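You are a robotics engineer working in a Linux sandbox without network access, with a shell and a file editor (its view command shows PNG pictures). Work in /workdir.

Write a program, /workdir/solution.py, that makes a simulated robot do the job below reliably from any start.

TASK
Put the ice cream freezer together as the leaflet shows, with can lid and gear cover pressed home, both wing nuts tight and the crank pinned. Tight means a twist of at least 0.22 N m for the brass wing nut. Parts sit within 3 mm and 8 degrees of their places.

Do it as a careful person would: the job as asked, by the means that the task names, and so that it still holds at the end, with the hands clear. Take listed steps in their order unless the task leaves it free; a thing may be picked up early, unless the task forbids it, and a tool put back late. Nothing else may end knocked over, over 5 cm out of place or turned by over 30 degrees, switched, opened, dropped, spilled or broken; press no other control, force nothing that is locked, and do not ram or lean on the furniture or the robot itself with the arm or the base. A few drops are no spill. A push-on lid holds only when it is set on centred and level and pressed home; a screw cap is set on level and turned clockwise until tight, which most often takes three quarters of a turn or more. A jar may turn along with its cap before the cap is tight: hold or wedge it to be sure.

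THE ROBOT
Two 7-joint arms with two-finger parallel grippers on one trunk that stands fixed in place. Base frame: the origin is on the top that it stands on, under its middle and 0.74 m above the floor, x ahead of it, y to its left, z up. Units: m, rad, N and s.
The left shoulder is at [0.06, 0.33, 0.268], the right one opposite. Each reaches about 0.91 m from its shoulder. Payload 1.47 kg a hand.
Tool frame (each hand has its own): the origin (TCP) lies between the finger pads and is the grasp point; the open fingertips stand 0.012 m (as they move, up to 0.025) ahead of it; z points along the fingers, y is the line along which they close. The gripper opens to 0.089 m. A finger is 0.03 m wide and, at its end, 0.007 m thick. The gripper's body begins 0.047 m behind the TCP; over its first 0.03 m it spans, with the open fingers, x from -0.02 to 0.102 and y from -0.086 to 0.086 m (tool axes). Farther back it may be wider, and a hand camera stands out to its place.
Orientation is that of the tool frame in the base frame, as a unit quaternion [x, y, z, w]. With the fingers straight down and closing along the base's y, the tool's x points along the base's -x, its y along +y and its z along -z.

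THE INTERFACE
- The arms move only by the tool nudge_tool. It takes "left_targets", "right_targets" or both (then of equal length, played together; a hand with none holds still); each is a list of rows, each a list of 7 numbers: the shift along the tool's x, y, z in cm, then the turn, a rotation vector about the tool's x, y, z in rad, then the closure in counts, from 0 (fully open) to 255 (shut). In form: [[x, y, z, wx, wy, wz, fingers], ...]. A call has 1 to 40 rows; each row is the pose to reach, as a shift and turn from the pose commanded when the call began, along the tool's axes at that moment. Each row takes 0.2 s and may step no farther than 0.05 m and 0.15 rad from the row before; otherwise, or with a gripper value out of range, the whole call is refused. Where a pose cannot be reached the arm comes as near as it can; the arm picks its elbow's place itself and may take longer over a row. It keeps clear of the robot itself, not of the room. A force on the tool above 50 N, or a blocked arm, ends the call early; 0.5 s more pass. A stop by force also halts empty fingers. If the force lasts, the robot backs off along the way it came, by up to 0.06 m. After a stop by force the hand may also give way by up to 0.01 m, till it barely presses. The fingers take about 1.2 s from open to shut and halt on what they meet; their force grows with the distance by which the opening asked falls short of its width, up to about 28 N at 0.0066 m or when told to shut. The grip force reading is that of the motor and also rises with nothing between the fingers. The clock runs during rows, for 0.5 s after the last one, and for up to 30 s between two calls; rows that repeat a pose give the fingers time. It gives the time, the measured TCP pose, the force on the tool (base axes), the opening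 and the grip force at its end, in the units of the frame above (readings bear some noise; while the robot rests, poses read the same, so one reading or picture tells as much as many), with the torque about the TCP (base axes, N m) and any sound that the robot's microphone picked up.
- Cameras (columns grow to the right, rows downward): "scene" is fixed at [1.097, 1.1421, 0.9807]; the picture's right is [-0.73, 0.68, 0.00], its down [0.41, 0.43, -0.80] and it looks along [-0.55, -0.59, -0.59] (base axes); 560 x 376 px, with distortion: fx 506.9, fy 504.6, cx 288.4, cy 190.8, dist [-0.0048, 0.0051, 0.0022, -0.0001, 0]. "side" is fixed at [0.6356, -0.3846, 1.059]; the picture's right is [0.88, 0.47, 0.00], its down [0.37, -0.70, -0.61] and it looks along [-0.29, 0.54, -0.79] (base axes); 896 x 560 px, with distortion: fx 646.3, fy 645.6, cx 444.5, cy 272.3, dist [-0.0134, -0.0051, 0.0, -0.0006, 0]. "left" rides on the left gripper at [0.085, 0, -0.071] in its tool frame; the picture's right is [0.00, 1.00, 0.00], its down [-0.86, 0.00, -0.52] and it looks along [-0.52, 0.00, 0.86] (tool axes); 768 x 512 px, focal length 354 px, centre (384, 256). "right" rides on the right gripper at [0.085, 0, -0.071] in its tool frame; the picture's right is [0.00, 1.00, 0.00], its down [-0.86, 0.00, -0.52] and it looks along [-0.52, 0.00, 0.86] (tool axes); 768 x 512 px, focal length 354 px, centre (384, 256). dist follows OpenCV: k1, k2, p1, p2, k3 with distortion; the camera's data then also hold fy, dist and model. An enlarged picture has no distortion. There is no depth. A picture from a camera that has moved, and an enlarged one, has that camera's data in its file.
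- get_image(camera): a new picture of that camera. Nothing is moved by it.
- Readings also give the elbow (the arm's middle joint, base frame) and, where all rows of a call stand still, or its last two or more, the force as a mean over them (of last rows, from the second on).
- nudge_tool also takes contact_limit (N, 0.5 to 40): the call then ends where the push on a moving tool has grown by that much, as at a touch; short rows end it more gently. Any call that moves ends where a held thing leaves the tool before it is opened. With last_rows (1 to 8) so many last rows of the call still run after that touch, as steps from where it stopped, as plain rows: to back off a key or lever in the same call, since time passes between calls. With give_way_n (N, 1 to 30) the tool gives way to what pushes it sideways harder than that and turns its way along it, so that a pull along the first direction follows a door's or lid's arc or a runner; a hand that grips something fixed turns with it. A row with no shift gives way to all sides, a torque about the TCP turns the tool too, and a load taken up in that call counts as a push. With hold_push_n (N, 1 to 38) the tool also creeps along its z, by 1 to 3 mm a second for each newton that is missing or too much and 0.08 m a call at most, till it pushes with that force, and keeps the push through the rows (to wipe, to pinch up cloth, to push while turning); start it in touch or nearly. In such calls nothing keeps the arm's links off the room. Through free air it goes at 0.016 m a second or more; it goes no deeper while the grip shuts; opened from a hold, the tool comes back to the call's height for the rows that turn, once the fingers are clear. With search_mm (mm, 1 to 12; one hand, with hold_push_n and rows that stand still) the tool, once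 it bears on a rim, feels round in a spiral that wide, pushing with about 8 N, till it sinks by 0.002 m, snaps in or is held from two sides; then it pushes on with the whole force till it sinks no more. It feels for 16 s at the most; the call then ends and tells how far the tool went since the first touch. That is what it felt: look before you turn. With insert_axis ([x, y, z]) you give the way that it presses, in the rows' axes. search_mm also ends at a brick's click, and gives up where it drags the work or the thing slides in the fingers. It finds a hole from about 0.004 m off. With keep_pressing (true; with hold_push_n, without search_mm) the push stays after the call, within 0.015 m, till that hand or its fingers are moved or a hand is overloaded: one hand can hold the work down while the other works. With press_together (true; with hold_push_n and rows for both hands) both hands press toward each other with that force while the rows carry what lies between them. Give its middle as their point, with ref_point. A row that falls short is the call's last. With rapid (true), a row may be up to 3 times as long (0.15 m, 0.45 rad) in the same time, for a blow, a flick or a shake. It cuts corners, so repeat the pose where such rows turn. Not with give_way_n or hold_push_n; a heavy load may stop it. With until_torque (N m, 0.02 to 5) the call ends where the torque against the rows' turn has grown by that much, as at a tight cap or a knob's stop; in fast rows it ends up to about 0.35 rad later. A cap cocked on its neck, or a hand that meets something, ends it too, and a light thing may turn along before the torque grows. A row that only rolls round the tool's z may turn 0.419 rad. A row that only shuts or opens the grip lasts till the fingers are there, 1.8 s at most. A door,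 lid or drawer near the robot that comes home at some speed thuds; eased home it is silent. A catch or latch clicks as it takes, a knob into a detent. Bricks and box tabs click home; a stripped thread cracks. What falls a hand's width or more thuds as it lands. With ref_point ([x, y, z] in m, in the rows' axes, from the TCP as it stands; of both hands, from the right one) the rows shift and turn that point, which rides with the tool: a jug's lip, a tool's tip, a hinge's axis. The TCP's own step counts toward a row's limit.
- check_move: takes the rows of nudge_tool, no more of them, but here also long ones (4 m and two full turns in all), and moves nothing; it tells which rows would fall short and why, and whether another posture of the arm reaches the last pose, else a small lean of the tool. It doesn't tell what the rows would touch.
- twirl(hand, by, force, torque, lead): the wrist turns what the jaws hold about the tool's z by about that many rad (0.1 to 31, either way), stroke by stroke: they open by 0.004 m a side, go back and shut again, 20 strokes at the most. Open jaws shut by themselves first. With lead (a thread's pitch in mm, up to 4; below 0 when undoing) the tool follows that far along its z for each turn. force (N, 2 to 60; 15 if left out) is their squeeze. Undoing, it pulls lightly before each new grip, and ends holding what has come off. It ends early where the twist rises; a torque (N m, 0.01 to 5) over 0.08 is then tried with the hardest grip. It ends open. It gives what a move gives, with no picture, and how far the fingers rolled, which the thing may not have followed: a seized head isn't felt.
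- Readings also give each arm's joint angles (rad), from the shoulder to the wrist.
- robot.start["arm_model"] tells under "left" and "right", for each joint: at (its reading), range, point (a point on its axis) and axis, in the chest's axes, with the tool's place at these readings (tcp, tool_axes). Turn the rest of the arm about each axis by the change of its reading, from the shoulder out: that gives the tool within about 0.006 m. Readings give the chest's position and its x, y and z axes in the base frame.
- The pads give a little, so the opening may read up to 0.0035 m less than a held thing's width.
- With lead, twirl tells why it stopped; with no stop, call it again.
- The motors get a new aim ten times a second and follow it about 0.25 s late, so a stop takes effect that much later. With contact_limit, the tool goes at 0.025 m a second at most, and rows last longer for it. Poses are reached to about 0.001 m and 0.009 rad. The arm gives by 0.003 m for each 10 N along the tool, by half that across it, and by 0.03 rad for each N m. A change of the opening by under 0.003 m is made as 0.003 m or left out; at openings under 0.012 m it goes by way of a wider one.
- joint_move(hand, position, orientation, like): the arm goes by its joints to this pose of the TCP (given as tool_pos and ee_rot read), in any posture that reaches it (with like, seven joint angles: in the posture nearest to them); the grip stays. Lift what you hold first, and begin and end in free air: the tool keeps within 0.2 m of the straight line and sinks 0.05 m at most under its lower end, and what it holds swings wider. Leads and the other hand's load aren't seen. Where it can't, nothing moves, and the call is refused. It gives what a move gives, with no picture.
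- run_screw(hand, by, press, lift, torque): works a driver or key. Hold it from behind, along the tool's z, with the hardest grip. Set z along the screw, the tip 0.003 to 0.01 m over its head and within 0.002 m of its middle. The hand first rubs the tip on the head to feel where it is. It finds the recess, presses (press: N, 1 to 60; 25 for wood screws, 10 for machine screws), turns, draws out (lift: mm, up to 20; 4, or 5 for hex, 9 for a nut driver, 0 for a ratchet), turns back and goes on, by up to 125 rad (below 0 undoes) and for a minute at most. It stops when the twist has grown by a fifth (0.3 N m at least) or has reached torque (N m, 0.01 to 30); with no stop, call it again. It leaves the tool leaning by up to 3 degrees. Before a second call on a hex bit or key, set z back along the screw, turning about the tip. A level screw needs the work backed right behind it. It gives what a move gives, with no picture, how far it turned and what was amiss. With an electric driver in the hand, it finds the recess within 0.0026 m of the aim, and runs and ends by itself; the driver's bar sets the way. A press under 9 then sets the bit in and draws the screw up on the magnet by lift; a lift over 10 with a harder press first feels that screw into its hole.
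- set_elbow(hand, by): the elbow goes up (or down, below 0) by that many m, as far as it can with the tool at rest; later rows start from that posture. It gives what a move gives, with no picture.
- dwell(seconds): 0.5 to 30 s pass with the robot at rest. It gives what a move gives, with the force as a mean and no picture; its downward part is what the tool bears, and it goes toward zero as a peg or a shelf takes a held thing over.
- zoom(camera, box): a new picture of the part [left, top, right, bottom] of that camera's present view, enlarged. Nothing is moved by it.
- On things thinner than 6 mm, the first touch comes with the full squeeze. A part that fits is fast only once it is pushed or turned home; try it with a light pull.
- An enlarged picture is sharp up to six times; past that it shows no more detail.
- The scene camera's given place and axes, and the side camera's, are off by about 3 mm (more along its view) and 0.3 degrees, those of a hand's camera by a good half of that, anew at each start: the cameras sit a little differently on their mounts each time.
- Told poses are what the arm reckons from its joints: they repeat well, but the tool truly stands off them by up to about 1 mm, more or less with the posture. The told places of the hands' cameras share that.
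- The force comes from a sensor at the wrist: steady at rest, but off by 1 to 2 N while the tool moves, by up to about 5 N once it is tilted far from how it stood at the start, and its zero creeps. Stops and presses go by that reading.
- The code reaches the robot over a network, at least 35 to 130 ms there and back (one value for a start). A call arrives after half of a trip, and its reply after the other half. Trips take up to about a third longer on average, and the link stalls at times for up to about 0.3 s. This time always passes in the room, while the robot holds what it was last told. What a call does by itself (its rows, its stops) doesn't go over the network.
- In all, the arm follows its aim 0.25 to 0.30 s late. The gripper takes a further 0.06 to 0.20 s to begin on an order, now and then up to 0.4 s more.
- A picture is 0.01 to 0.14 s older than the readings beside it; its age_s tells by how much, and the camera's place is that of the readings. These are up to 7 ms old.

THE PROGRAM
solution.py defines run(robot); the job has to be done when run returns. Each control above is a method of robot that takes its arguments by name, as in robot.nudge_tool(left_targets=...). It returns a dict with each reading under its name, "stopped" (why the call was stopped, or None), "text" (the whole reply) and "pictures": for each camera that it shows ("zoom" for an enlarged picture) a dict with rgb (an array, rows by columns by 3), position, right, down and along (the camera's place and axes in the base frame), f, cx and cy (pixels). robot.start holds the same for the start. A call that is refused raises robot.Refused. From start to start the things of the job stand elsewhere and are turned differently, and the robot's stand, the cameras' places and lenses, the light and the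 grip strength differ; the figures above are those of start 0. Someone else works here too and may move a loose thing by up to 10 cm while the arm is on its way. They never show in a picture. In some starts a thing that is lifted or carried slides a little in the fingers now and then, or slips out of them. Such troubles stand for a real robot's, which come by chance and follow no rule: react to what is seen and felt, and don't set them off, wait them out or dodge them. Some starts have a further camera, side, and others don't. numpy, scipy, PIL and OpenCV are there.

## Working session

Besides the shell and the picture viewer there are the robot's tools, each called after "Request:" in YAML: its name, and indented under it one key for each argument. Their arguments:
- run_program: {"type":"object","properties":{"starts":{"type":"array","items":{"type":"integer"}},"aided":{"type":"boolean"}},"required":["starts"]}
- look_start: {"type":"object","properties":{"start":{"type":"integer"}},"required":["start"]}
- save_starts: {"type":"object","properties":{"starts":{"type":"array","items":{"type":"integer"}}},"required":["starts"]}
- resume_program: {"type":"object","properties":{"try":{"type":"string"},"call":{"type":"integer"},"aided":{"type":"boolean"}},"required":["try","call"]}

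Start 0 reads:
time_s: 0.0
left_tool_pos: [0.3636, 0.4788, 0.4034]
left_ee_rot: [-0.002, 1.0, 0.0, -0.001]
left_wrist_force: [0.0, 0.0, 0.0]
left_ft_torque: [0.0, 0.0, 0.0]
left_width: 0.0888
left_grasp_force: 0.0
left_joint angles: [-0.321, -0.436, -0.096, 1.955, -0.042, 1.623, 2.733]
left_elbow: [-0.014, 0.311, 0.556]
right_tool_pos: [0.5496, -0.3299, 0.3573]
right_ee_rot: [0.0, 1.0, 0.001, 0.0]
right_wrist_force: [0.0, 0.0, 0.0]
right_ft_torque: [0.0, 0.0, 0.0]
right_width: 0.0888
right_grasp_force: 0.1
right_joint angles: [-1.838, -0.454, 1.504, 1.599, 0.454, 1.574, 2.803]
right_elbow: [0.1441, -0.223, 0.533]
chest position: [-0.0002, -0.0, 0.2679]
chest axes: [[1.0, 0.0, 0.0], [0.0, 1.0, 0.0], [0.0, 0.0, 1.0]]
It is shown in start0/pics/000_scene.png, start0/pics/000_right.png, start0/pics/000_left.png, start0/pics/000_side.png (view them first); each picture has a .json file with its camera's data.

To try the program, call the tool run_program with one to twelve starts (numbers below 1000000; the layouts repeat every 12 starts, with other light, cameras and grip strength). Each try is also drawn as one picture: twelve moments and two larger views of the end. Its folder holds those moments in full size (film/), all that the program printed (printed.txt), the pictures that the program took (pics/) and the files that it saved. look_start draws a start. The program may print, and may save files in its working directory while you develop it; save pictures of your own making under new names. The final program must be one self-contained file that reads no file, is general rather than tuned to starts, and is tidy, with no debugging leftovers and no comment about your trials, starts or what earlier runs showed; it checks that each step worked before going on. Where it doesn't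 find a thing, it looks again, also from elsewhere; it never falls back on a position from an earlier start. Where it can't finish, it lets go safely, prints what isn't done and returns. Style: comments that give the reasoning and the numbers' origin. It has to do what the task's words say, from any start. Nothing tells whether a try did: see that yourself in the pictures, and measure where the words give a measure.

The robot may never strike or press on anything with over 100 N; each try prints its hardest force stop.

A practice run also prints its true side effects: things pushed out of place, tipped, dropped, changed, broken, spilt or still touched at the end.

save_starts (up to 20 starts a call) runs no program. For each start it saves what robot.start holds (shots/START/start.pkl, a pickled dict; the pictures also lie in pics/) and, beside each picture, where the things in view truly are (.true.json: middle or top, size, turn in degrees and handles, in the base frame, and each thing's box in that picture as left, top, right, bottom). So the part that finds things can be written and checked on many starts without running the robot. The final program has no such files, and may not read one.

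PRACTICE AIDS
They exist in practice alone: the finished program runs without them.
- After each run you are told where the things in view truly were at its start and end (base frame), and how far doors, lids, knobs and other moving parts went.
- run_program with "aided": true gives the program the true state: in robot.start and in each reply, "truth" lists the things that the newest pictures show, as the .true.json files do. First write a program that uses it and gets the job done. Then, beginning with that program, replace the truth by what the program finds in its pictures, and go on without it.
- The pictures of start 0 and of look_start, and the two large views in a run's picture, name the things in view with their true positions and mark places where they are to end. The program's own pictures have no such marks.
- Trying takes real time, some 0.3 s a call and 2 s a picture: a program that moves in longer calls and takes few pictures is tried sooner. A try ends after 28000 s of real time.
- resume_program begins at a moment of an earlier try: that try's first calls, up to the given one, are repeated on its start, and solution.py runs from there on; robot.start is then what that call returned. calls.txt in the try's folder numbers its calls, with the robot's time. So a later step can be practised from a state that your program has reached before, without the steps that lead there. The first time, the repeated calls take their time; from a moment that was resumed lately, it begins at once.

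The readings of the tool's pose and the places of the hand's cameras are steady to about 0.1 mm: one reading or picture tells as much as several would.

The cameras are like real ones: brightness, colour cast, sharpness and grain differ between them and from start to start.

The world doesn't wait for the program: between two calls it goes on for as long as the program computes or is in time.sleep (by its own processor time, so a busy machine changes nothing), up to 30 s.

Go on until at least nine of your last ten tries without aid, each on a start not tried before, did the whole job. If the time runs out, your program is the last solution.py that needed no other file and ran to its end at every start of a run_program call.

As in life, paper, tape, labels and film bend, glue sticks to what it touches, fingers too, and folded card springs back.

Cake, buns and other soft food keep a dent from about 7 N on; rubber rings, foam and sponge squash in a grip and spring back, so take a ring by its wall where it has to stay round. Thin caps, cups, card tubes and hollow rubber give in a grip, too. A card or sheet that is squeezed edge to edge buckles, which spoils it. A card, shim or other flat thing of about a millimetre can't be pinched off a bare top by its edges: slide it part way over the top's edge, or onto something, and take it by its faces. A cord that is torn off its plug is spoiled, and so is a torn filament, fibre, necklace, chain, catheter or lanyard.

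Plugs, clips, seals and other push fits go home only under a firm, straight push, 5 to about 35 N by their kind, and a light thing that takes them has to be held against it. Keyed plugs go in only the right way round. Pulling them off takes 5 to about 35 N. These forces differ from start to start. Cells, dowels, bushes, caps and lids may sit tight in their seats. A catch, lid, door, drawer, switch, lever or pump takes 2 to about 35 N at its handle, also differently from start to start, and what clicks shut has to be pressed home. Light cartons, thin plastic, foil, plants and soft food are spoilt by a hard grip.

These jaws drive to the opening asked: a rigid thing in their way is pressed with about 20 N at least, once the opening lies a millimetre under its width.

```bash
cd /workdir; ls -laR . | head -50; cat start0/pics/*.json | head -200; nproc; free -g; python3 --version
```

```text
.:
total 16
drwxr-xr-x  4 agent agent 4096 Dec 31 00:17 .
drwxr-xr-x 22 root  root  4096 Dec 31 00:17 ..
drwxr-xr-x  2 agent agent 4096 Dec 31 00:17 pics
drwxr-xr-x  3 agent agent 4096 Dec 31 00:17 start0

./pics:
total 8
drwxr-xr-x 2 agent agent 4096 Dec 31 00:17 .
drwxr-xr-x 4 agent agent 4096 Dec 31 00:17 ..

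./start0:
total 12
drwxr-xr-x 3 agent agent 4096 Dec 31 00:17 .
drwxr-xr-x 4 agent agent 4096 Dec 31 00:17 ..
drwxr-xr-x 2 agent agent 4096 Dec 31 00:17 pics

./start0/pics:
total 1984
drwxr-xr-x 2 agent agent   4096 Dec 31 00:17 .
drwxr-xr-x 3 agent agent   4096 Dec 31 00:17 ..
-rw-r--r-- 1 agent agent    196 Jan  1  1970 000_left.json
-rw-r--r-- 1 agent agent 509966 Jan  1  1970 000_left.png
-rw-r--r-- 1 agent agent    198 Jan  1  1970 000_right.json
-rw-r--r-- 1 agent agent 373685 Jan  1  1970 000_right.png
-rw-r--r-- 1 agent agent    274 Jan  1  1970 000_scene.json
-rw-r--r-- 1 agent agent 334309 Jan  1  1970 000_scene.png
-rw-r--r-- 1 agent agent    274 Jan  1  1970 000_side.json
-rw-r--r-- 1 agent agent 782101 Jan  1  1970 000_side.png
{"position": [0.2788, 0.4795, 0.4739], "right": [-0.0031, 1.0, -0.0004], "down": [0.8564, 0.0029, 0.5164], "along": [0.5163, 0.0014, -0.8564], "f": 353.5, "cx": 384.0, "cy": 256.0, "age_s": 0.031}{"position": [0.4644, -0.3294, 0.4283], "right": [-0.0002, 1.0, -0.0005], "down": [0.8553, 0.0004, 0.5181], "along": [0.5181, -0.0003, -0.8553], "f": 353.5, "cx": 384.0, "cy": 256.0, "age_s": 0.026}{"position": [1.097, 1.1421, 0.9807], "right": [-0.7293, 0.6842, 0.0], "down": [0.4071, 0.434, -0.8037], "along": [-0.5498, -0.5862, -0.595], "f": 506.9, "cx": 288.4, "cy": 190.8, "fy": 504.6, "dist": [-0.0048, 0.0051, 0.0022, -0.0001, 0], "model": "radial", "age_s": 0.038}{"position": [0.6356, -0.3846, 1.059], "right": [0.8841, 0.4673, 0.0], "down": [0.3685, -0.6973, -0.6149], "along": [-0.2873, 0.5436, -0.7886], "f": 646.3, "cx": 444.5, "cy": 272.3, "fy": 645.6, "dist": [-0.0134, -0.0051, 0.0, -0.0006, 0], "model": "radial", "age_s": 0.074}2
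               total        used        free      shared  buff/cache   available
Mem:               3           0           3           0           0           3
Swap:              0           0           0
Python 3.13.15
```

View /workdir/start0/pics/000_scene.png

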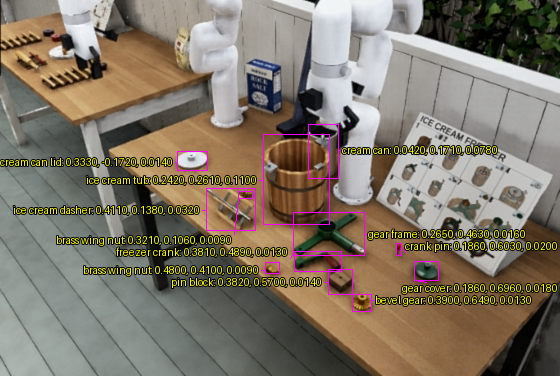

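View /workdir/start0/pics/000_side.png

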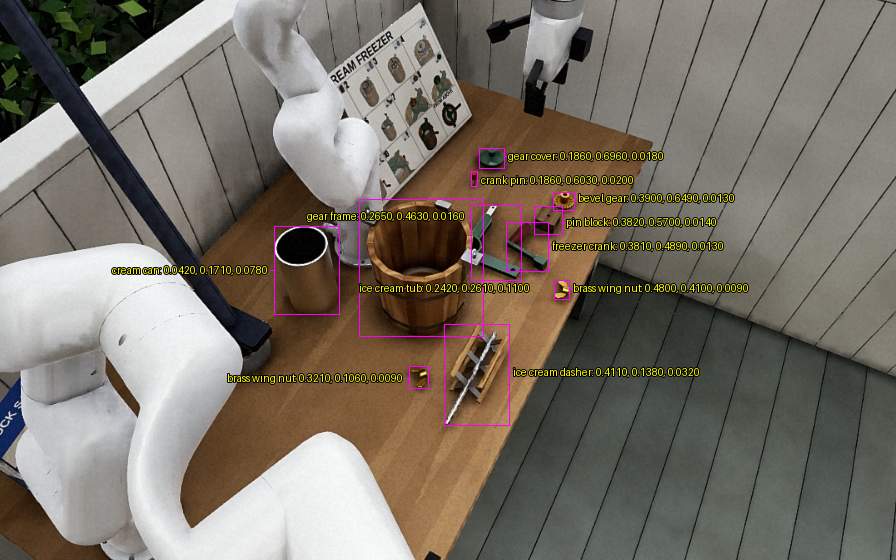

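View /workdir/start0/pics/000_left.png

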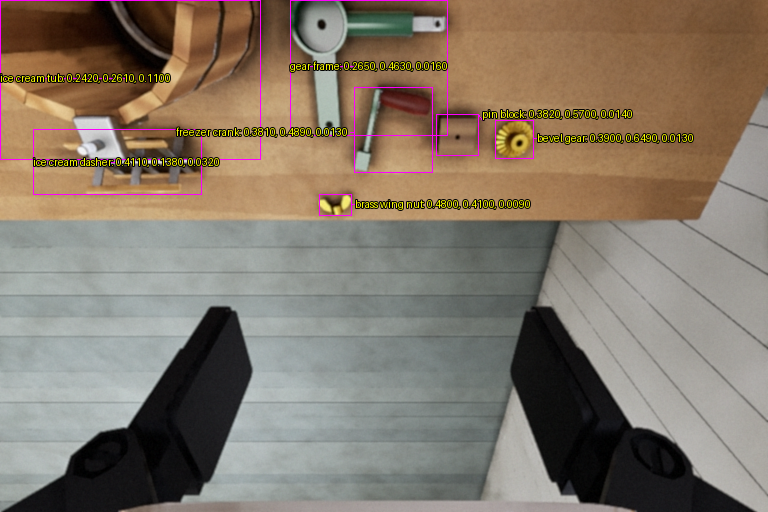

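View /workdir/start0/pics/000_right.png

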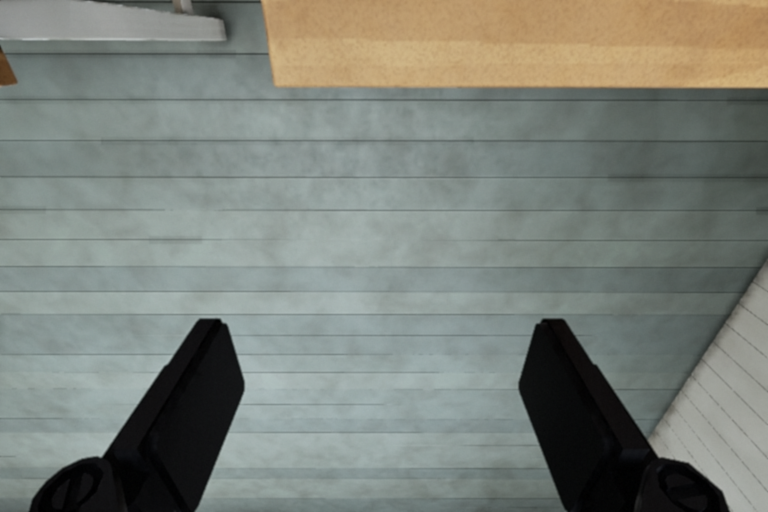

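Request:
save_starts:
  starts: [0,1,2,3,4,5,6,7,8,9,10,11]

```text
shots/0: start.pkl, pics/000_scene.true.json, pics/000_right.true.json, pics/000_left.true.json, pics/000_side.true.json
shots/1: start.pkl, pics/000_scene.true.json, pics/000_right.true.json, pics/000_left.true.json, pics/000_side.true.json
shots/2: start.pkl, pics/000_scene.true.json, pics/000_right.true.json, pics/000_left.true.json, pics/000_side.true.json
shots/3: start.pkl, pics/000_scene.true.json, pics/000_right.true.json, pics/000_left.true.json, pics/000_side.true.json
shots/4: start.pkl, pics/000_scene.true.json, pics/000_right.true.json, pics/000_left.true.json, pics/000_side.true.json
shots/5: start.pkl, pics/000_scene.true.json, pics/000_right.true.json, pics/000_left.true.json, pics/000_side.true.json
shots/6: start.pkl, pics/000_scene.true.json, pics/000_right.true.json, pics/000_left.true.json, pics/000_side.true.json
shots/7: start.pkl, pics/000_scene.true.json, pics/000_right.true.json, pics/000_left.true.json, pics/000_side.true.json
shots/8: start.pkl, pics/000_scene.true.json, pics/000_right.true.json, pics/000_left.true.json, pics/000_side.true.json
shots/9: start.pkl, pics/000_scene.true.json, pics/000_right.true.json, pics/000_left.true.json, pics/000_side.true.json
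shots/10: start.pkl, pics/000_scene.true.json, pics/000_right.true.json, pics/000_left.true.json, pics/000_side.true.json
shots/11: start.pkl, pics/000_scene.true.json, pics/000_right.true.json, pics/000_left.true.json, pics/000_side.true.json
```

```bash
cd /workdir; ls -R shots | head -40; cat shots/0/pics/*side.true.json; python3 -c "
import pickle
d=pickle.load(open('shots/0/start.pkl','rb'))
for k,v in d.items():
    if k!='pictures': print(k, v)
    else: print(k, {a:{c:(e if c!='rgb' else e.shape) for c,e in b.items()} for a,b in v.items()})
"; pip list 2>/dev/null
```

```text
shots:
0
1
10
11
2
3
4
5
6
7
8
9

shots/0:
pics
start.pkl

shots/0/pics:
000_left.json
000_left.png
000_left.true.json
000_right.json
000_right.png
000_right.true.json
000_scene.json
000_scene.png
000_scene.true.json
000_side.json
000_side.png
000_side.true.json

shots/1:
pics
start.pkl

shots/1/pics:
000_left.json
000_left.png
000_left.true.json
{"time_s": 0.0, "things": [{"name": "ice cream tub", "centre": [0.242, 0.261, 0.11], "size": [0.189, 0.236, 0.219], "yaw": 90.0, "tilt": 0, "foot_top_z": [0.0, 0.219], "box": [359, 199, 483, 336]}, {"name": "cream can", "centre": [0.042, 0.171, 0.078], "size": [0.096, 0.096, 0.155], "yaw": 103.0, "tilt": 0, "foot_top_z": [0.0, 0.155], "box": [274, 226, 339, 314]}, {"name": "ice cream dasher", "centre": [0.411, 0.138, 0.032], "size": [0.064, 0.064, 0.206], "yaw": -89.0, "tilt": 90, "foot_top_z": [0.0, 0.064], "box": [444, 324, 509, 425]}, {"name": "gear frame", "centre": [0.265, 0.463, 0.016], "size": [0.166, 0.238, 0.032], "yaw": 90.0, "tilt": 0, "foot_top_z": [0.0, 0.032], "box": [471, 205, 521, 280]}, {"name": "bevel gear", "centre": [0.39, 0.649, 0.013], "size": [0.045, 0.043, 0.026], "yaw": -170.0, "tilt": 0, "foot_top_z": [0.0, 0.026], "box":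 [553, 192, 574, 210]}, {"name": "freezer crank", "centre": [0.381, 0.489, 0.013], "size": [0.077, 0.024, 0.104], "yaw": 78.0, "tilt": 87, "foot_top_z": [-0.004, 0.029], "box": [506, 222, 548, 271]}, {"name": "crank pin", "centre": [0.186, 0.603, 0.02], "size": [0.012, 0.012, 0.04], "yaw": 10.0, "tilt": 0, "foot_top_z": [0.0, 0.04], "box": [471, 171, 477, 186]}, {"name": "cream can lid", "centre": [0.333, -0.172, 0.014], "size": [0.104, 0.104, 0.028], "yaw": 166.0, "tilt": 0, "foot_top_z": [0.0, 0.028]}, {"name": "brass wing nut", "centre": [0.321, 0.106, 0.009], "size": [0.048, 0.018, 0.024], "yaw": -39.0, "tilt": 90, "foot_top_z": [0.0, 0.018], "box": [409, 366, 428, 388]}, {"name": "brass wing nut", "centre": [0.48, 0.41, 0.009], "size": [0.048, 0.018, 0.024], "yaw": -79.0, "tilt": 90, "foot_top_z": [0.0, 0.018], "box": [554, 280, 569, 299]}, {"name": "gear cover", "centre": [0.186, 0.696, 0.018], "size": [0.06, 0.06, 0.035], "yaw": 83.0, "tilt": 0, "foot_top_z": [0.0, 0.035], "box": [479, 148, 504, 168]}, {"name": "pin block", "centre": [0.382, 0.57, 0.014], "size": [0.044, 0.044, 0.028], "yaw": 90.0, "tilt": 0, "foot_top_z": [0.0, 0.028], "box": [534, 206, 562, 234]}]}stopped None
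text time_s: 0.0
left_tool_pos: [0.3636, 0.4788, 0.4034]
left_ee_rot: [-0.002, 1.0, 0.0, -0.001]
left_wrist_force: [0.0, 0.0, 0.0]
left_ft_torque: [0.0, 0.0, 0.0]
left_width: 0.0888
left_grasp_force: 0.0
left_joint angles: [-0.321, -0.436, -0.096, 1.955, -0.042, 1.623, 2.733]
left_elbow: [-0.014, 0.311, 0.556]
right_tool_pos: [0.5496, -0.3299, 0.3573]
right_ee_rot: [0.0, 1.0, 0.001, 0.0]
right_wrist_force: [0.0, 0.0, 0.0]
right_ft_torque: [0.0, 0.0, 0.0]
right_width: 0.0888
right_grasp_force: 0.1
right_joint angles: [-1.838, -0.454, 1.504, 1.599, 0.454, 1.574, 2.803]
right_elbow: [0.1441, -0.223, 0.533]
chest position: [-0.0002, -0.0, 0.2679]
chest axes: [[1.0, 0.0, 0.0], [0.0, 1.0, 0.0], [0.0, 0.0, 1.0]]
time_s 0.0
left_tool_pos [0.3636, 0.4788, 0.4034]
left_ee_rot [-0.002, 1.0, 0.0, -0.001]
left_wrist_force [0.0, 0.0, 0.0]
left_ft_torque [0.0, 0.0, 0.0]
left_width 0.0888
left_grasp_force 0.0
left_joint angles [-0.321, -0.436, -0.096, 1.955, -0.042, 1.623, 2.733]
left_elbow [-0.014, 0.311, 0.556]
right_tool_pos [0.5496, -0.3299, 0.3573]
right_ee_rot [0.0, 1.0, 0.001, 0.0]
right_wrist_force [0.0, 0.0, 0.0]
right_ft_torque [0.0, 0.0, 0.0]
right_width 0.0888
right_grasp_force 0.1
right_joint angles [-1.838, -0.454, 1.504, 1.599, 0.454, 1.574, 2.803]
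right_elbow [0.1441, -0.223, 0.533]
chest position [-0.0002, -0.0, 0.2679]
chest axes [[1.0, 0.0, 0.0], [0.0, 1.0, 0.0], [0.0, 0.0, 1.0]]
pictures {'scene': {'position': array([1.097 , 1.1421, 0.9807]), 'right': array([-0.7293,  0.6842,  0.    ]), 'down': array([ 0.4071,  0.434 , -0.8037]), 'along': array([-0.5498, -0.5862, -0.595 ]), 'f': 506.9, 'cx': 288.4, 'cy': 190.8, 'fy': 504.6, 'dist': array([-0.0048,  0.0051,  0.0022, -0.0001,  0.    ]), 'model': 'radial', 'age_s': 0.038, 'rgb': (376, 560, 3)}, 'right': {'position': array([ 0.4644, -0.3294,  0.4283]), 'right': array([-2.e-04,  1.e+00, -5.e-04]), 'down': array([8.553e-01, 4.000e-04, 5.181e-01]), 'along': array([ 5.181e-01, -3.000e-04, -8.553e-01]), 'f': 353.5, 'cx': 384.0, 'cy': 256.0, 'age_s': 0.026, 'rgb': (512, 768, 3)}, 'left': {'position': array([0.2788, 0.4795, 0.4739]), 'right': array([-3.1e-03,  1.0e+00, -4.0e-04]), 'down': array([0.8564, 0.0029, 0.5164]), 'along': array([ 0.5163,  0.0014, -0.8564]), 'f': 353.5, 'cx': 384.0, 'cy': 256.0, 'age_s': 0.031, 'rgb': (512, 768, 3)}, 'side': {'position': array([ 0.6356, -0.3846,  1.059 ]), 'right': array([0.8841, 0.4673, 0.    ]), 'down': array([ 0.3685, -0.6973, -0.6149]), 'along': array([-0.2873,  0.5436, -0.7886]), 'f': 646.3, 'cx': 444.5, 'cy': 272.3, 'fy': 645.6, 'dist': array([-0.0134, -0.0051,  0.    , -0.0006,  0.    ]), 'model': 'radial', 'age_s': 0.074, 'rgb': (560, 896, 3)}}
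arm_model {'left': {'at': [-0.32184, -0.43686, -0.09564, 1.95512, -0.04171, 1.62246, 2.73371], 'range': [[-3.05433, 3.05433], [-2.02458, 2.05949], [-3.05433, 3.05433], [-0.05236, 3.15905], [-3.05433, 3.05433], [-1.65806, 3.10669], [-3.05433, 3.05433]], 'point': [[0.06, 0.33, 0.0], [0.06, 0.33, 0.0], [-0.0576, 0.2908, 0.2655], [-0.0143, 0.3105, 0.2876], [0.2945, 0.4484, 0.3823], [0.2945, 0.4484, 0.3823], [0.364, 0.4788, 0.2852]], 'axis': [[0.0, 0.0, -1.0], [-0.3163, 0.9487, 0.0], [0.4014, 0.1338, -0.9061], [-0.397, 0.9169, -0.0404], [-0.9157, -0.3987, -0.0507], [-0.3992, 0.9168, 0.0012], [0.0014, -0.0007, 1.0]], 'slides': [False, False, False, False, False, False, False], 'tcp': [0.3638, 0.4789, 0.1355], 'tool_axes': [[-1.0, -0.0027, 0.0014], [-0.0027, 1.0, 0.0007], [-0.0014, 0.0007, -1.0]]}, 'right': {'at': [-1.83836, -0.45326, 1.50482, 1.59837, 0.45344, 1.57464, 2.803], 'range': [[-3.05433, 3.05433], [-2.02458, 2.05949], [-3.05433, 3.05433], [-0.05236, 3.15905], [-3.05433, 3.05433], [-1.65806, 3.10669], [-3.05433, 3.05433]], 'point': [[0.06, -0.33, 0.0], [0.06, -0.33, 0.0], [0.0939, -0.2062, 0.2634], [0.1436, -0.2231, 0.265], [0.4776, -0.3049, 0.3361], [0.4776, -0.3049, 0.3361], [0.5494, -0.3301, 0.2391]], 'axis': [[0.0, 0.0, 1.0], [0.9644, -0.2644, 0.0], [0.1158, 0.4224, 0.899], [0.3007, 0.8477, -0.437], [0.9431, -0.3325, 0.0041], [0.3325, 0.9431, 0.0012], [0.0006, 0.001, -1.0]], 'slides': [False, False, False, False, False, False, False], 'tcp': [0.5495, -0.3299, 0.0893], 'tool_axes': [[-1.0, 0.0004, -0.0006], [0.0004, 1.0, 0.001], [0.0006, 0.001, -1.0]]}}
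```

```bash
cd /workdir; cat > /tmp/mont.py <<'E'
from PIL import Image
import sys,os,json
W=Image.new('RGB',(560*3,376*4))
for s in range(12):
    W.paste(Image.open(f'shots/{s}/pics/000_scene.png'),((s%3)*560,(s//3)*376))
W.save('/tmp/scenes.png')
for s in range(12):
    print('---',s, os.listdir(f'shots/{s}/pics').__len__())
    seen={}
    for c in ['scene','side','left','right']:
        p=f'shots/{s}/pics/000_{c}.true.json'
        if os.path.exists(p):
            for t in json.load(open(p))['things']:
                seen[(t['name'],tuple(t['centre']))]=t
    for k,t in sorted(seen.items()):
        print('  ',t['name'],t['centre'],t['size'],t['yaw'],t['tilt'],{a:b for a,b in t.items() if a not in ('name','centre','size','yaw','tilt','box','foot_top_z')})
E
python3 /tmp/mont.py; python3 -c "import numpy,scipy,cv2,PIL;print(numpy.__version__,scipy.__version__,cv2.__version__,PIL.__version__)"; python3 -c "import matplotlib; print(matplotlib.__version__)"; python3 -c "import torch"; which gcc g++ cc
```

```text
--- 0 12
   bevel gear [0.39, 0.649, 0.013] [0.045, 0.043, 0.026] -170.0 0 {}
   brass wing nut [0.321, 0.106, 0.009] [0.048, 0.018, 0.024] -39.0 90 {}
   brass wing nut [0.48, 0.41, 0.009] [0.048, 0.018, 0.024] -79.0 90 {}
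   crank pin [0.186, 0.603, 0.02] [0.012, 0.012, 0.04] 10.0 0 {}
   cream can [0.042, 0.171, 0.078] [0.096, 0.096, 0.155] 103.0 0 {}
   cream can lid [0.333, -0.172, 0.014] [0.104, 0.104, 0.028] 166.0 0 {}
   freezer crank [0.381, 0.489, 0.013] [0.077, 0.024, 0.104] 78.0 87 {}
   gear cover [0.186, 0.696, 0.018] [0.06, 0.06, 0.035] 83.0 0 {}
   gear frame [0.265, 0.463, 0.016] [0.166, 0.238, 0.032] 90.0 0 {}
   ice cream dasher [0.411, 0.138, 0.032] [0.064, 0.064, 0.206] -89.0 90 {}
   ice cream tub [0.242, 0.261, 0.11] [0.189, 0.236, 0.219] 90.0 0 {}
   pin block [0.382, 0.57, 0.014] [0.044, 0.044, 0.028] 90.0 0 {}
--- 1 12
   bevel gear [0.09, 0.683, 0.013] [0.045, 0.043, 0.026] 26.0 0 {}
   brass wing nut [0.411, 0.23, 0.009] [0.048, 0.018, 0.024] -115.0 90 {}
   brass wing nut [0.414, 0.444, 0.009] [0.048, 0.018, 0.024] -165.0 90 {}
   crank pin [0.175, 0.675, 0.02] [0.012, 0.012, 0.04] -75.0 0 {}
   cream can [0.201, 0.135, 0.078] [0.096, 0.096, 0.155] 95.0 0 {}
   cream can lid [0.038, 0.156, 0.014] [0.104, 0.104, 0.028] 78.0 0 {}
   freezer crank [0.383, 0.546, 0.013] [0.077, 0.024, 0.104] 100.0 87 {}
   gear cover [0.401, 0.724, 0.018] [0.06, 0.06, 0.035] 91.0 0 {}
   gear frame [0.215, 0.513, 0.016] [0.166, 0.238, 0.032] 90.0 0 {}
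   ice cream dasher [0.348, 0.043, 0.032] [0.064, 0.064, 0.206] -110.0 90 {}
   ice cream tub [0.251, 0.315, 0.11] [0.189, 0.236, 0.219] 90.0 0 {}
   leaflet [-0.121, 0.594, 0.133] [0.42, 0.193, 0.265] 86.0 0 {}
--- 2 12
   bevel gear [0.453, 0.343, 0.013] [0.045, 0.043, 0.026] -68.0 0 {}
   brass wing nut [0.428, 0.131, 0.009] [0.048, 0.018, 0.024] -88.0 90 {}
   brass wing nut [0.487, 0.192, 0.009] [0.048, 0.018, 0.024] 137.0 90 {}
   crank pin [0.149, 0.633, 0.02] [0.012, 0.012, 0.04] -37.0 0 {}
   cream can [0.205, 0.083, 0.078] [0.096, 0.096, 0.155] -49.0 0 {}
   cream can lid [0.214, -0.168, 0.014] [0.104, 0.104, 0.028] 123.0 0 {}
   freezer crank [0.392, 0.508, 0.013] [0.077, 0.024, 0.104] 97.0 87 {}
   gear cover [0.399, 0.644, 0.018] [0.06, 0.06, 0.035] -179.0 0 {}
   gear frame [0.265, 0.463, 0.016] [0.166, 0.238, 0.032] 90.0 0 {}
   ice cream dasher [0.363, 0.015, 0.032] [0.064, 0.064, 0.206] -92.0 90 {}
   ice cream tub [0.282, 0.266, 0.11] [0.189, 0.236, 0.219] 91.0 0 {}
   pin block [0.382, 0.57, 0.014] [0.044, 0.044, 0.028] 90.0 0 {}
--- 3 12
   bevel gear [0.105, 0.596, 0.013] [0.045, 0.043, 0.026] -121.0 0 {}
   brass wing nut [0.458, 0.293, 0.009] [0.048, 0.018, 0.024] -94.0 90 {}
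   brass wing nut [0.461, 0.126, 0.009] [0.048, 0.018, 0.024] 89.0 90 {}
   crank pin [0.165, 0.572, 0.02] [0.012, 0.012, 0.04] -59.0 0 {}
   cream can [0.239, 0.057, 0.078] [0.096, 0.096, 0.155] 87.0 0 {}
   cream can lid [0.213, -0.093, 0.014] [0.104, 0.104, 0.028] -77.0 0 {}
   freezer crank [0.344, 0.477, 0.013] [0.077, 0.024, 0.104] 105.0 87 {}
   gear cover [0.219, 0.668, 0.018] [0.06, 0.06, 0.035] -160.0 0 {}
   gear frame [0.265, 0.463, 0.016] [0.166, 0.238, 0.032] 90.0 0 {}
   ice cream dasher [0.353, -0.011, 0.032] [0.064, 0.064, 0.206] -98.0 90 {}
   ice cream tub [0.275, 0.259, 0.11] [0.189, 0.236, 0.219] 86.0 0 {}
   leaflet [-0.06, 0.633, 0.133] [0.42, 0.193, 0.265] 93.0 0 {}
--- 4 12
   bevel gear [0.085, 0.567, 0.013] [0.045, 0.043, 0.026] -111.0 0 {}
   brass wing nut [0.426, 0.227, 0.009] [0.048, 0.018, 0.024] 82.0 90 {}
   brass wing nut [0.463, 0.36, 0.009] [0.048, 0.018, 0.024] -44.0 90 {}
   crank pin [0.265, 0.645, 0.02] [0.012, 0.012, 0.04] -178.0 0 {}
   cream can [0.052, 0.118, 0.078] [0.096, 0.096, 0.155] 180.0 0 {}
   cream can lid [0.24, -0.113, 0.014] [0.104, 0.104, 0.028] -13.0 0 {}
   freezer crank [0.33, 0.496, 0.013] [0.077, 0.024, 0.104] 81.0 87 {}
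   gear cover [0.46, 0.479, 0.018] [0.06, 0.06, 0.035] 141.0 0 {}
   gear frame [0.265, 0.463, 0.016] [0.166, 0.238, 0.032] 90.0 0 {}
   ice cream dasher [0.358, 0.017, 0.032] [0.064, 0.064, 0.206] -92.0 90 {}
   ice cream tub [0.25, 0.247, 0.11] [0.189, 0.236, 0.219] 87.0 0 {}
   pin block [0.382, 0.57, 0.014] [0.044, 0.044, 0.028] 90.0 0 {}
--- 5 12
   bevel gear [0.107, 0.63, 0.013] [0.045, 0.043, 0.026] 72.0 0 {}
   brass wing nut [0.355, 0.651, 0.009] [0.048, 0.018, 0.024] 135.0 90 {}
   brass wing nut [0.442, 0.353, 0.009] [0.048, 0.018, 0.024] -74.0 90 {}
   crank pin [0.167, 0.585, 0.02] [0.012, 0.012, 0.04] 32.0 0 {}
   cream can [0.16, 0.041, 0.078] [0.096, 0.096, 0.155] 87.0 0 {}
   cream can lid [0.15, -0.105, 0.014] [0.104, 0.104, 0.028] -108.0 0 {}
   freezer crank [0.343, 0.492, 0.013] [0.077, 0.024, 0.104] 99.0 87 {}
   gear cover [0.235, 0.611, 0.018] [0.06, 0.06, 0.035] 106.0 0 {}
   gear frame [0.262, 0.461, 0.016] [0.166, 0.238, 0.032] 90.0 0 {}
   ice cream dasher [0.343, -0.035, 0.032] [0.064, 0.064, 0.206] -95.0 90 {}
   ice cream tub [0.269, 0.263, 0.11] [0.189, 0.236, 0.219] 88.0 0 {}
   leaflet [-0.088, 0.607, 0.133] [0.42, 0.193, 0.265] 86.0 0 {}
--- 6 12
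   bevel gear [0.701, 0.127, 0.013] [0.045, 0.043, 0.026] 118.0 0 {}
   brass wing nut [0.422, -0.185, 0.009] [0.048, 0.018, 0.024] -52.0 90 {}
   brass wing nut [0.483, -0.105, 0.009] [0.048, 0.018, 0.024] -97.0 90 {}
   crank pin [0.672, 0.308, 0.02] [0.012, 0.012, 0.04] -136.0 0 {}
   cream can [0.134, 0.143, 0.078] [0.096, 0.096, 0.155] 47.0 0 {}
   freezer crank [0.587, 0.242, 0.013] [0.077, 0.024, 0.104] 64.0 87 {}
   gear cover [0.629, 0.382, 0.018] [0.06, 0.06, 0.035] 4.0 0 {}
   gear frame [0.485, 0.259, 0.016] [0.166, 0.238, 0.032] 40.0 0 {}
   ice cream dasher [0.282, -0.201, 0.032] [0.064, 0.064, 0.206] -130.0 90 {}
   ice cream tub [0.388, 0.039, 0.11] [0.189, 0.236, 0.219] 40.0 0 {}
   leaflet [0.322, 0.54, 0.133] [0.42, 0.193, 0.265] 45.0 0 {}
--- 7 12
   bevel gear [0.175, 0.64, 0.013] [0.045, 0.043, 0.026] 49.0 0 {}
   brass wing nut [0.427, 0.262, 0.009] [0.048, 0.018, 0.024] 28.0 90 {}
   brass wing nut [0.447, 0.209, 0.009] [0.048, 0.018, 0.024] 6.0 90 {}
   crank pin [0.473, 0.339, 0.02] [0.012, 0.012, 0.04] -175.0 0 {}
   cream can [0.165, 0.066, 0.078] [0.096, 0.096, 0.155] 6.0 0 {}
   cream can lid [0.234, -0.084, 0.014] [0.104, 0.104, 0.028] 75.0 0 {}
   freezer crank [0.401, 0.502, 0.013] [0.077, 0.024, 0.104] 87.0 87 {}
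   gear cover [0.295, 0.648, 0.018] [0.06, 0.06, 0.035] 112.0 0 {}
   gear frame [0.266, 0.451, 0.016] [0.166, 0.238, 0.032] 91.0 0 {}
   ice cream dasher [0.377, 0.034, 0.032] [0.064, 0.064, 0.206] -77.0 90 {}
   ice cream tub [0.27, 0.251, 0.11] [0.189, 0.236, 0.219] 90.0 0 {}
   leaflet [-0.011, 0.695, 0.133] [0.42, 0.193, 0.265] 83.0 0 {}
--- 8 12
   bevel gear [0.273, 0.622, 0.013] [0.045, 0.043, 0.026] -25.0 0 {}
   brass wing nut [0.419, 0.443, 0.009] [0.048, 0.018, 0.024] 133.0 90 {}
   brass wing nut [0.462, 0.152, 0.009] [0.048, 0.018, 0.024] 164.0 90 {}
   crank pin [0.419, 0.265, 0.02] [0.012, 0.012, 0.04] 90.0 0 {}
   cream can [0.204, 0.06, 0.078] [0.096, 0.096, 0.155] -13.0 0 {}
   cream can lid [0.108, -0.117, 0.014] [0.104, 0.104, 0.028] -68.0 0 {}
   freezer crank [0.305, 0.49, 0.013] [0.077, 0.024, 0.104] 79.0 87 {}
   gear cover [0.179, 0.683, 0.018] [0.06, 0.06, 0.035] -9.0 0 {}
   gear frame [0.223, 0.467, 0.016] [0.166, 0.238, 0.032] 88.0 0 {}
   ice cream dasher [0.388, 0.01, 0.032] [0.064, 0.064, 0.206] -74.0 90 {}
   ice cream tub [0.257, 0.237, 0.11] [0.189, 0.236, 0.219] 87.0 0 {}
   leaflet [-0.069, 0.62, 0.133] [0.42, 0.193, 0.265] 103.0 0 {}
--- 9 12
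   bevel gear [0.76, 0.518, 0.013] [0.045, 0.043, 0.026] 117.0 0 {}
   brass wing nut [0.473, -0.067, 0.009] [0.048, 0.018, 0.024] 118.0 90 {}
   brass wing nut [0.529, 0.006, 0.009] [0.048, 0.018, 0.024] -175.0 90 {}
   crank pin [0.67, 0.446, 0.02] [0.012, 0.012, 0.04] 57.0 0 {}
   cream can [0.238, 0.233, 0.078] [0.096, 0.096, 0.155] 130.0 0 {}
   cream can lid [0.219, 0.045, 0.014] [0.104, 0.104, 0.028] 127.0 0 {}
   freezer crank [0.688, 0.286, 0.013] [0.077, 0.024, 0.104] 49.0 87 {}
   gear cover [0.634, 0.589, 0.018] [0.06, 0.06, 0.035] 0.0 0 {}
   gear frame [0.585, 0.352, 0.016] [0.166, 0.238, 0.032] 45.0 0 {}
   ice cream dasher [0.339, -0.077, 0.032] [0.064, 0.064, 0.206] -132.0 90 {}
   ice cream tub [0.467, 0.173, 0.11] [0.189, 0.236, 0.219] 48.0 0 {}
   leaflet [0.363, 0.657, 0.133] [0.42, 0.193, 0.265] 45.0 0 {}
--- 10 12
   bevel gear [0.204, 0.619, 0.013] [0.045, 0.043, 0.026] -176.0 0 {}
   brass wing nut [0.429, 0.464, 0.009] [0.048, 0.018, 0.024] 95.0 90 {}
   brass wing nut [0.435, 0.297, 0.009] [0.048, 0.018, 0.024] 26.0 90 {}
   crank pin [0.335, 0.642, 0.02] [0.012, 0.012, 0.04] 142.0 0 {}
   cream can [0.153, 0.036, 0.078] [0.096, 0.096, 0.155] 16.0 0 {}
   cream can lid [0.19, -0.153, 0.014] [0.104, 0.104, 0.028] -92.0 0 {}
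   freezer crank [0.337, 0.496, 0.013] [0.077, 0.024, 0.104] 95.0 87 {}
   gear cover [0.076, 0.532, 0.018] [0.06, 0.06, 0.035] 148.0 0 {}
   gear frame [0.265, 0.463, 0.016] [0.166, 0.238, 0.032] 90.0 0 {}
   ice cream dasher [0.341, 0.009, 0.032] [0.064, 0.064, 0.206] -109.0 90 {}
   ice cream tub [0.27, 0.251, 0.11] [0.189, 0.236, 0.219] 90.0 0 {}
   leaflet [-0.1, 0.588, 0.133] [0.42, 0.193, 0.265] 86.0 0 {}
--- 11 12
   bevel gear [0.131, 0.592, 0.013] [0.045, 0.043, 0.026] -73.0 0 {}
   brass wing nut [0.068, 0.148, 0.009] [0.048, 0.018, 0.024] 140.0 90 {}
   brass wing nut [0.457, 0.379, 0.009] [0.048, 0.018, 0.024] -41.0 90 {}
   crank pin [0.354, 0.674, 0.02] [0.012, 0.012, 0.04] 173.0 0 {}
   cream can [0.267, 0.063, 0.078] [0.096, 0.096, 0.155] 92.0 0 {}
   cream can lid [0.289, -0.128, 0.014] [0.104, 0.104, 0.028] -85.0 0 {}
   freezer crank [0.392, 0.475, 0.013] [0.077, 0.024, 0.104] 79.0 87 {}
   gear cover [0.282, 0.705, 0.018] [0.06, 0.06, 0.035] 84.0 0 {}
   gear frame [0.265, 0.463, 0.016] [0.166, 0.238, 0.032] 90.0 0 {}
   ice cream dasher [0.449, 0.109, 0.032] [0.064, 0.064, 0.206] -86.0 90 {}
   ice cream tub [0.263, 0.249, 0.11] [0.189, 0.236, 0.219] 86.0 0 {}
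   leaflet [-0.075, 0.661, 0.133] [0.42, 0.193, 0.265] 91.0 0 {}
2.3.5 1.16.1 4.12.0 12.3.0Traceback (most recent call last):
  File "<string>", line 1, in <module>
    import matplotlib; print(matplotlib.__version__)
    ^^^^^^^^^^^^^^^^^
ModuleNotFoundError: No module named 'matplotlib'
Traceback (most recent call last):
  File "<string>", line 1, in <module>
    import torch
ModuleNotFoundError: No module named 'torch'
which: no gcc in (/usr/local/sbin:/usr/local/bin:/usr/sbin:/usr/bin:/sbin:/bin)
which: no g++ in (/usr/local/sbin:/usr/local/bin:/usr/sbin:/usr/bin:/sbin:/bin)
which: no cc in (/usr/local/sbin:/usr/local/bin:/usr/sbin:/usr/bin:/sbin:/bin)
```

View /tmp/scenes.png

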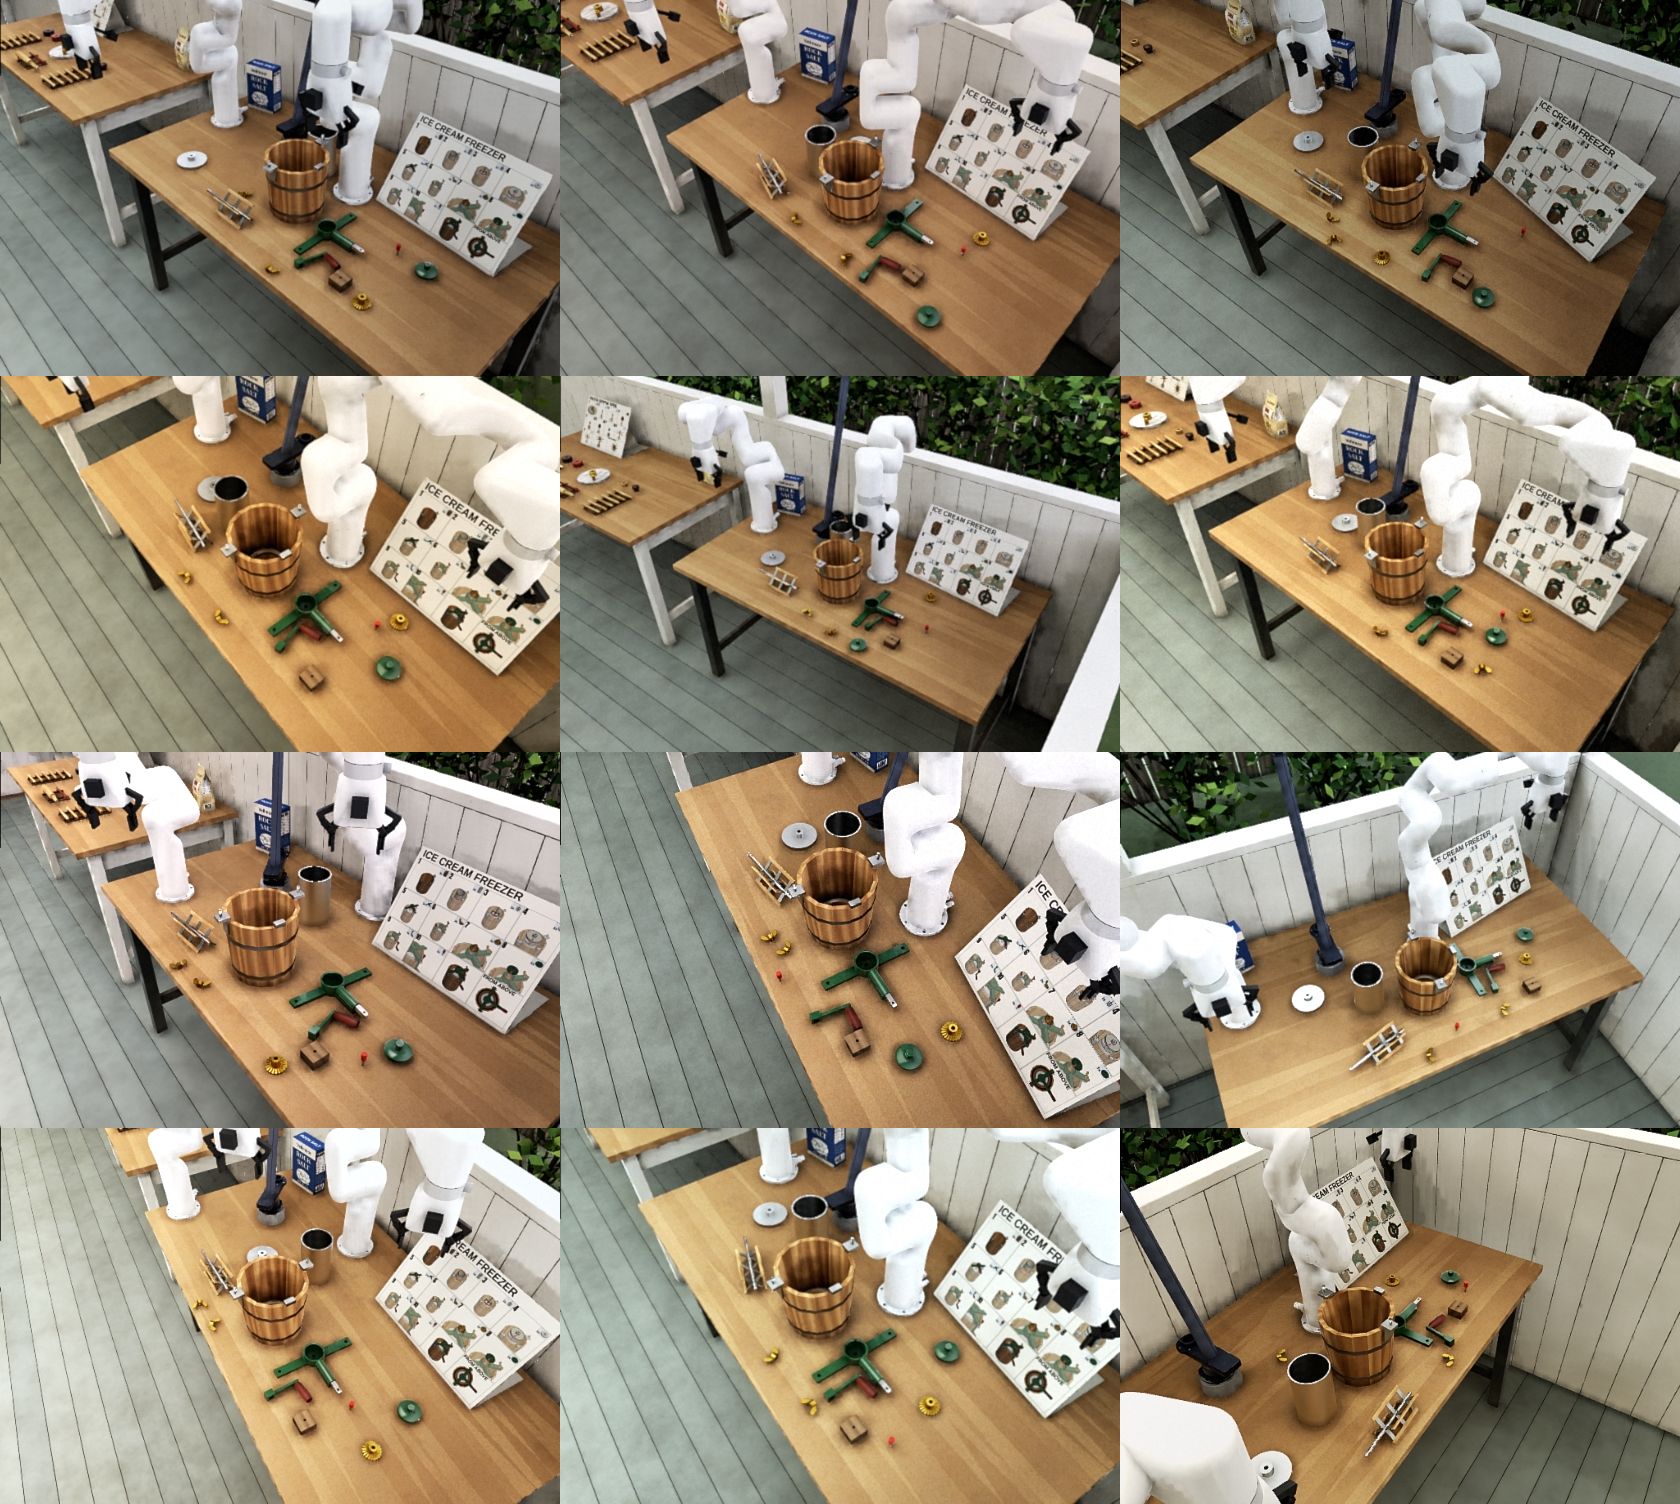

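```bash
cd /workdir; cat > solution.py <<'E'
import numpy as np
from PIL import Image
def run(robot):
    print([k for k in robot.start.keys()])
    print(dir(robot))
    def z(cam,box,name):
        r=robot.zoom(camera=cam,box=box)
        p=r['pictures']['zoom']
        print(name,{k:(v if k!='rgb' else v.shape) for k,v in p.items()}, r['text'][:300])
        Image.fromarray(p['rgb']).save(name+'.png')
    z('scene',[360,80,560,280],'leaf')
    z('scene',[400,90,490,170],'leaf1')
    z('scene',[470,120,560,210],'leaf2')
    z('scene',[370,130,470,220],'leaf3')
    z('scene',[440,170,540,280],'leaf4')
    print(robot.start.get('truth'))
E
```

```text
(no output)
```

Request:
run_program:
  starts: [6]
  aided: true

```text
start 6: the program ran to its end; ended at 1 s after 5 calls; force stops 0; side effects: none; picture: runs/002_start6/film.png
truly, at the start (base frame, m): ice cream tub middle [0.388, 0.039, 0.11], turned 40.0 degrees; cream can middle [0.134, 0.143, 0.078], turned 47.0 degrees; ice cream dasher middle [0.282, -0.201, 0.032], turned -130.0 degrees; gear frame middle [0.485, 0.259, 0.016], turned 40.0 degrees; bevel gear middle [0.701, 0.127, 0.013], turned 118.0 degrees; freezer crank middle [0.587, 0.242, 0.013], turned 64.0 degrees; crank pin middle [0.672, 0.308, 0.02], turned -136.0 degrees; brass wing nut middle [0.483, -0.105, 0.009], turned -97.0 degrees; brass wing nut middle [0.422, -0.185, 0.009], turned -52.0 degrees; gear cover middle [0.629, 0.382, 0.018], turned 4.0 degrees; leaflet middle [0.322, 0.54, 0.133], turned 45.0 degrees
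truly, at the end (base frame, m): ice cream tub middle [0.388, 0.039, 0.11], turned 40.0 degrees; cream can middle [0.134, 0.143, 0.078], turned 47.0 degrees; ice cream dasher middle [0.282, -0.201, 0.032], turned -130.0 degrees; gear frame middle [0.485, 0.259, 0.016], turned 40.0 degrees; bevel gear middle [0.701, 0.127, 0.013], turned 118.0 degrees; freezer crank middle [0.587, 0.242, 0.013], turned 64.0 degrees; crank pin middle [0.672, 0.308, 0.02], turned -136.0 degrees; brass wing nut middle [0.483, -0.105, 0.009], turned -97.0 degrees; brass wing nut middle [0.422, -0.185, 0.009], turned -52.0 degrees; gear cover middle [0.629, 0.382, 0.018], turned 4.0 degrees; leaflet middle [0.322, 0.54, 0.133], turned 45.0 degrees
its own
leaf2 {'position': array([1.2871, 0.244 , 0.7892]), 'right': array([-0.1524,  0.9883,  0.    ]), 'down': array([ 0.601 ,  0.0927, -0.7939]), 'along': array([-0.7846, -0.121 , -0.6081]), 'f': 1872.1, 'cx': -635.0, 'cy': 296.3, 'age_s': 0.12, 'rgb': (375, 560, 3)} 4.14 times; it has an f, cx and cy of its own
leaf3 {'position': array([1.2871, 0.244 , 0.7892]), 'right': array([-0.1524,  0.9883,  0.    ]), 'down': array([ 0.601 ,  0.0927, -0.7939]), 'along': array([-0.7846, -0.121 , -0.6081]), 'f': 1875.5, 'cx': -265.8, 'cy': 254.0, 'age_s': 0.113, 'rgb': (375, 560, 3)} 4.14 times; it has an f, cx and cy of its own
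leaf4 {'position': array([1.2871, 0.244 , 0.7892]), 'right': array([-0.1524,  0.9883,  0.    ]), 'down': array([ 0.601 ,  0.0927, -0.7939]), 'along': array([-0.7846, -0.121 , -0.6081]), 'f': 1536.0, 'cx': -404.7, 'cy': 72.0, 'age_s': 0.116, 'rgb': (375, 560, 3)} 3.39 times; it has an f, cx and cy of its own
[{'name': 'ice cream tub', 'centre': [0.388, 0.039, 0.11], 'size': [0.189, 0.236, 0.219], 'yaw': 40.0, 'tilt': 0, 'foot_top_z': [0.0, 0.219]}, {'name': 'cream can', 'centre': [0.134, 0.143, 0.078], 'size': [0.096, 0.096, 0.155], 'yaw': 47.0, 'tilt': 0, 'foot_top_z': [0.0, 0.155]}, {'name': 'ice cream dasher', 'centre': [0.282, -0.201, 0.032], 'size': [0.064, 0.064, 0.206], 'yaw': -130.0, 'tilt': 90, 'foot_top_z': [0.0, 0.064]}, {'name': 'gear frame', 'centre': [0.485, 0.259, 0.016], 'size': [0.166, 0.238, 0.032], 'yaw': 40.0, 'tilt': 0, 'foot_top_z': [0.0, 0.032]}, {'name': 'bevel gear', 'centre': [0.701, 0.127, 0.013], 'size': [0.045, 0.043, 0.026], 'yaw': 118.0, 'tilt': 0, 'foot_top_z': [0.0, 0.026]}, {'name': 'freezer crank', 'centre': [0.587, 0.242, 0.013], 'size': [0.077, 0.024, 0.104], 'yaw': 64.0, 'tilt': 87, 'foot_top_z': [-0.004, 0.029]}, {'name': 'crank pin', 'centre': [0.672, 0.308, 0.02], 'size': [0.012, 0.012, 0.04], 'yaw': -136.0, 'tilt': 0, 'foot_top_z': [0.0, 0.04]}, {'name': 'brass wing nut', 'centre': [0.483, -0.105, 0.009], 'size': [0.048, 0.018, 0.024], 'yaw': -97.0, 'tilt': 90, 'foot_top_z': [0.0, 0.018]}, {'name': 'brass wing nut', 'centre': [0.422, -0.185, 0.009], 'size': [0.048, 0.018, 0.024], 'yaw': -52.0, 'tilt': 90, 'foot_top_z': [0.0, 0.018]}, {'name': 'gear cover', 'centre': [0.629, 0.382, 0.018], 'size': [0.06, 0.06, 0.035], 'yaw': 4.0, 'tilt': 0, 'foot_top_z': [0.0, 0.035]}, {'name': 'leaflet', 'centre': [0.322, 0.54, 0.133], 'size': [0.42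, 0.193, 0.265], 'yaw': 45.0, 'tilt': 0, 'foot_top_z': [0.0, 0.265]}]
```

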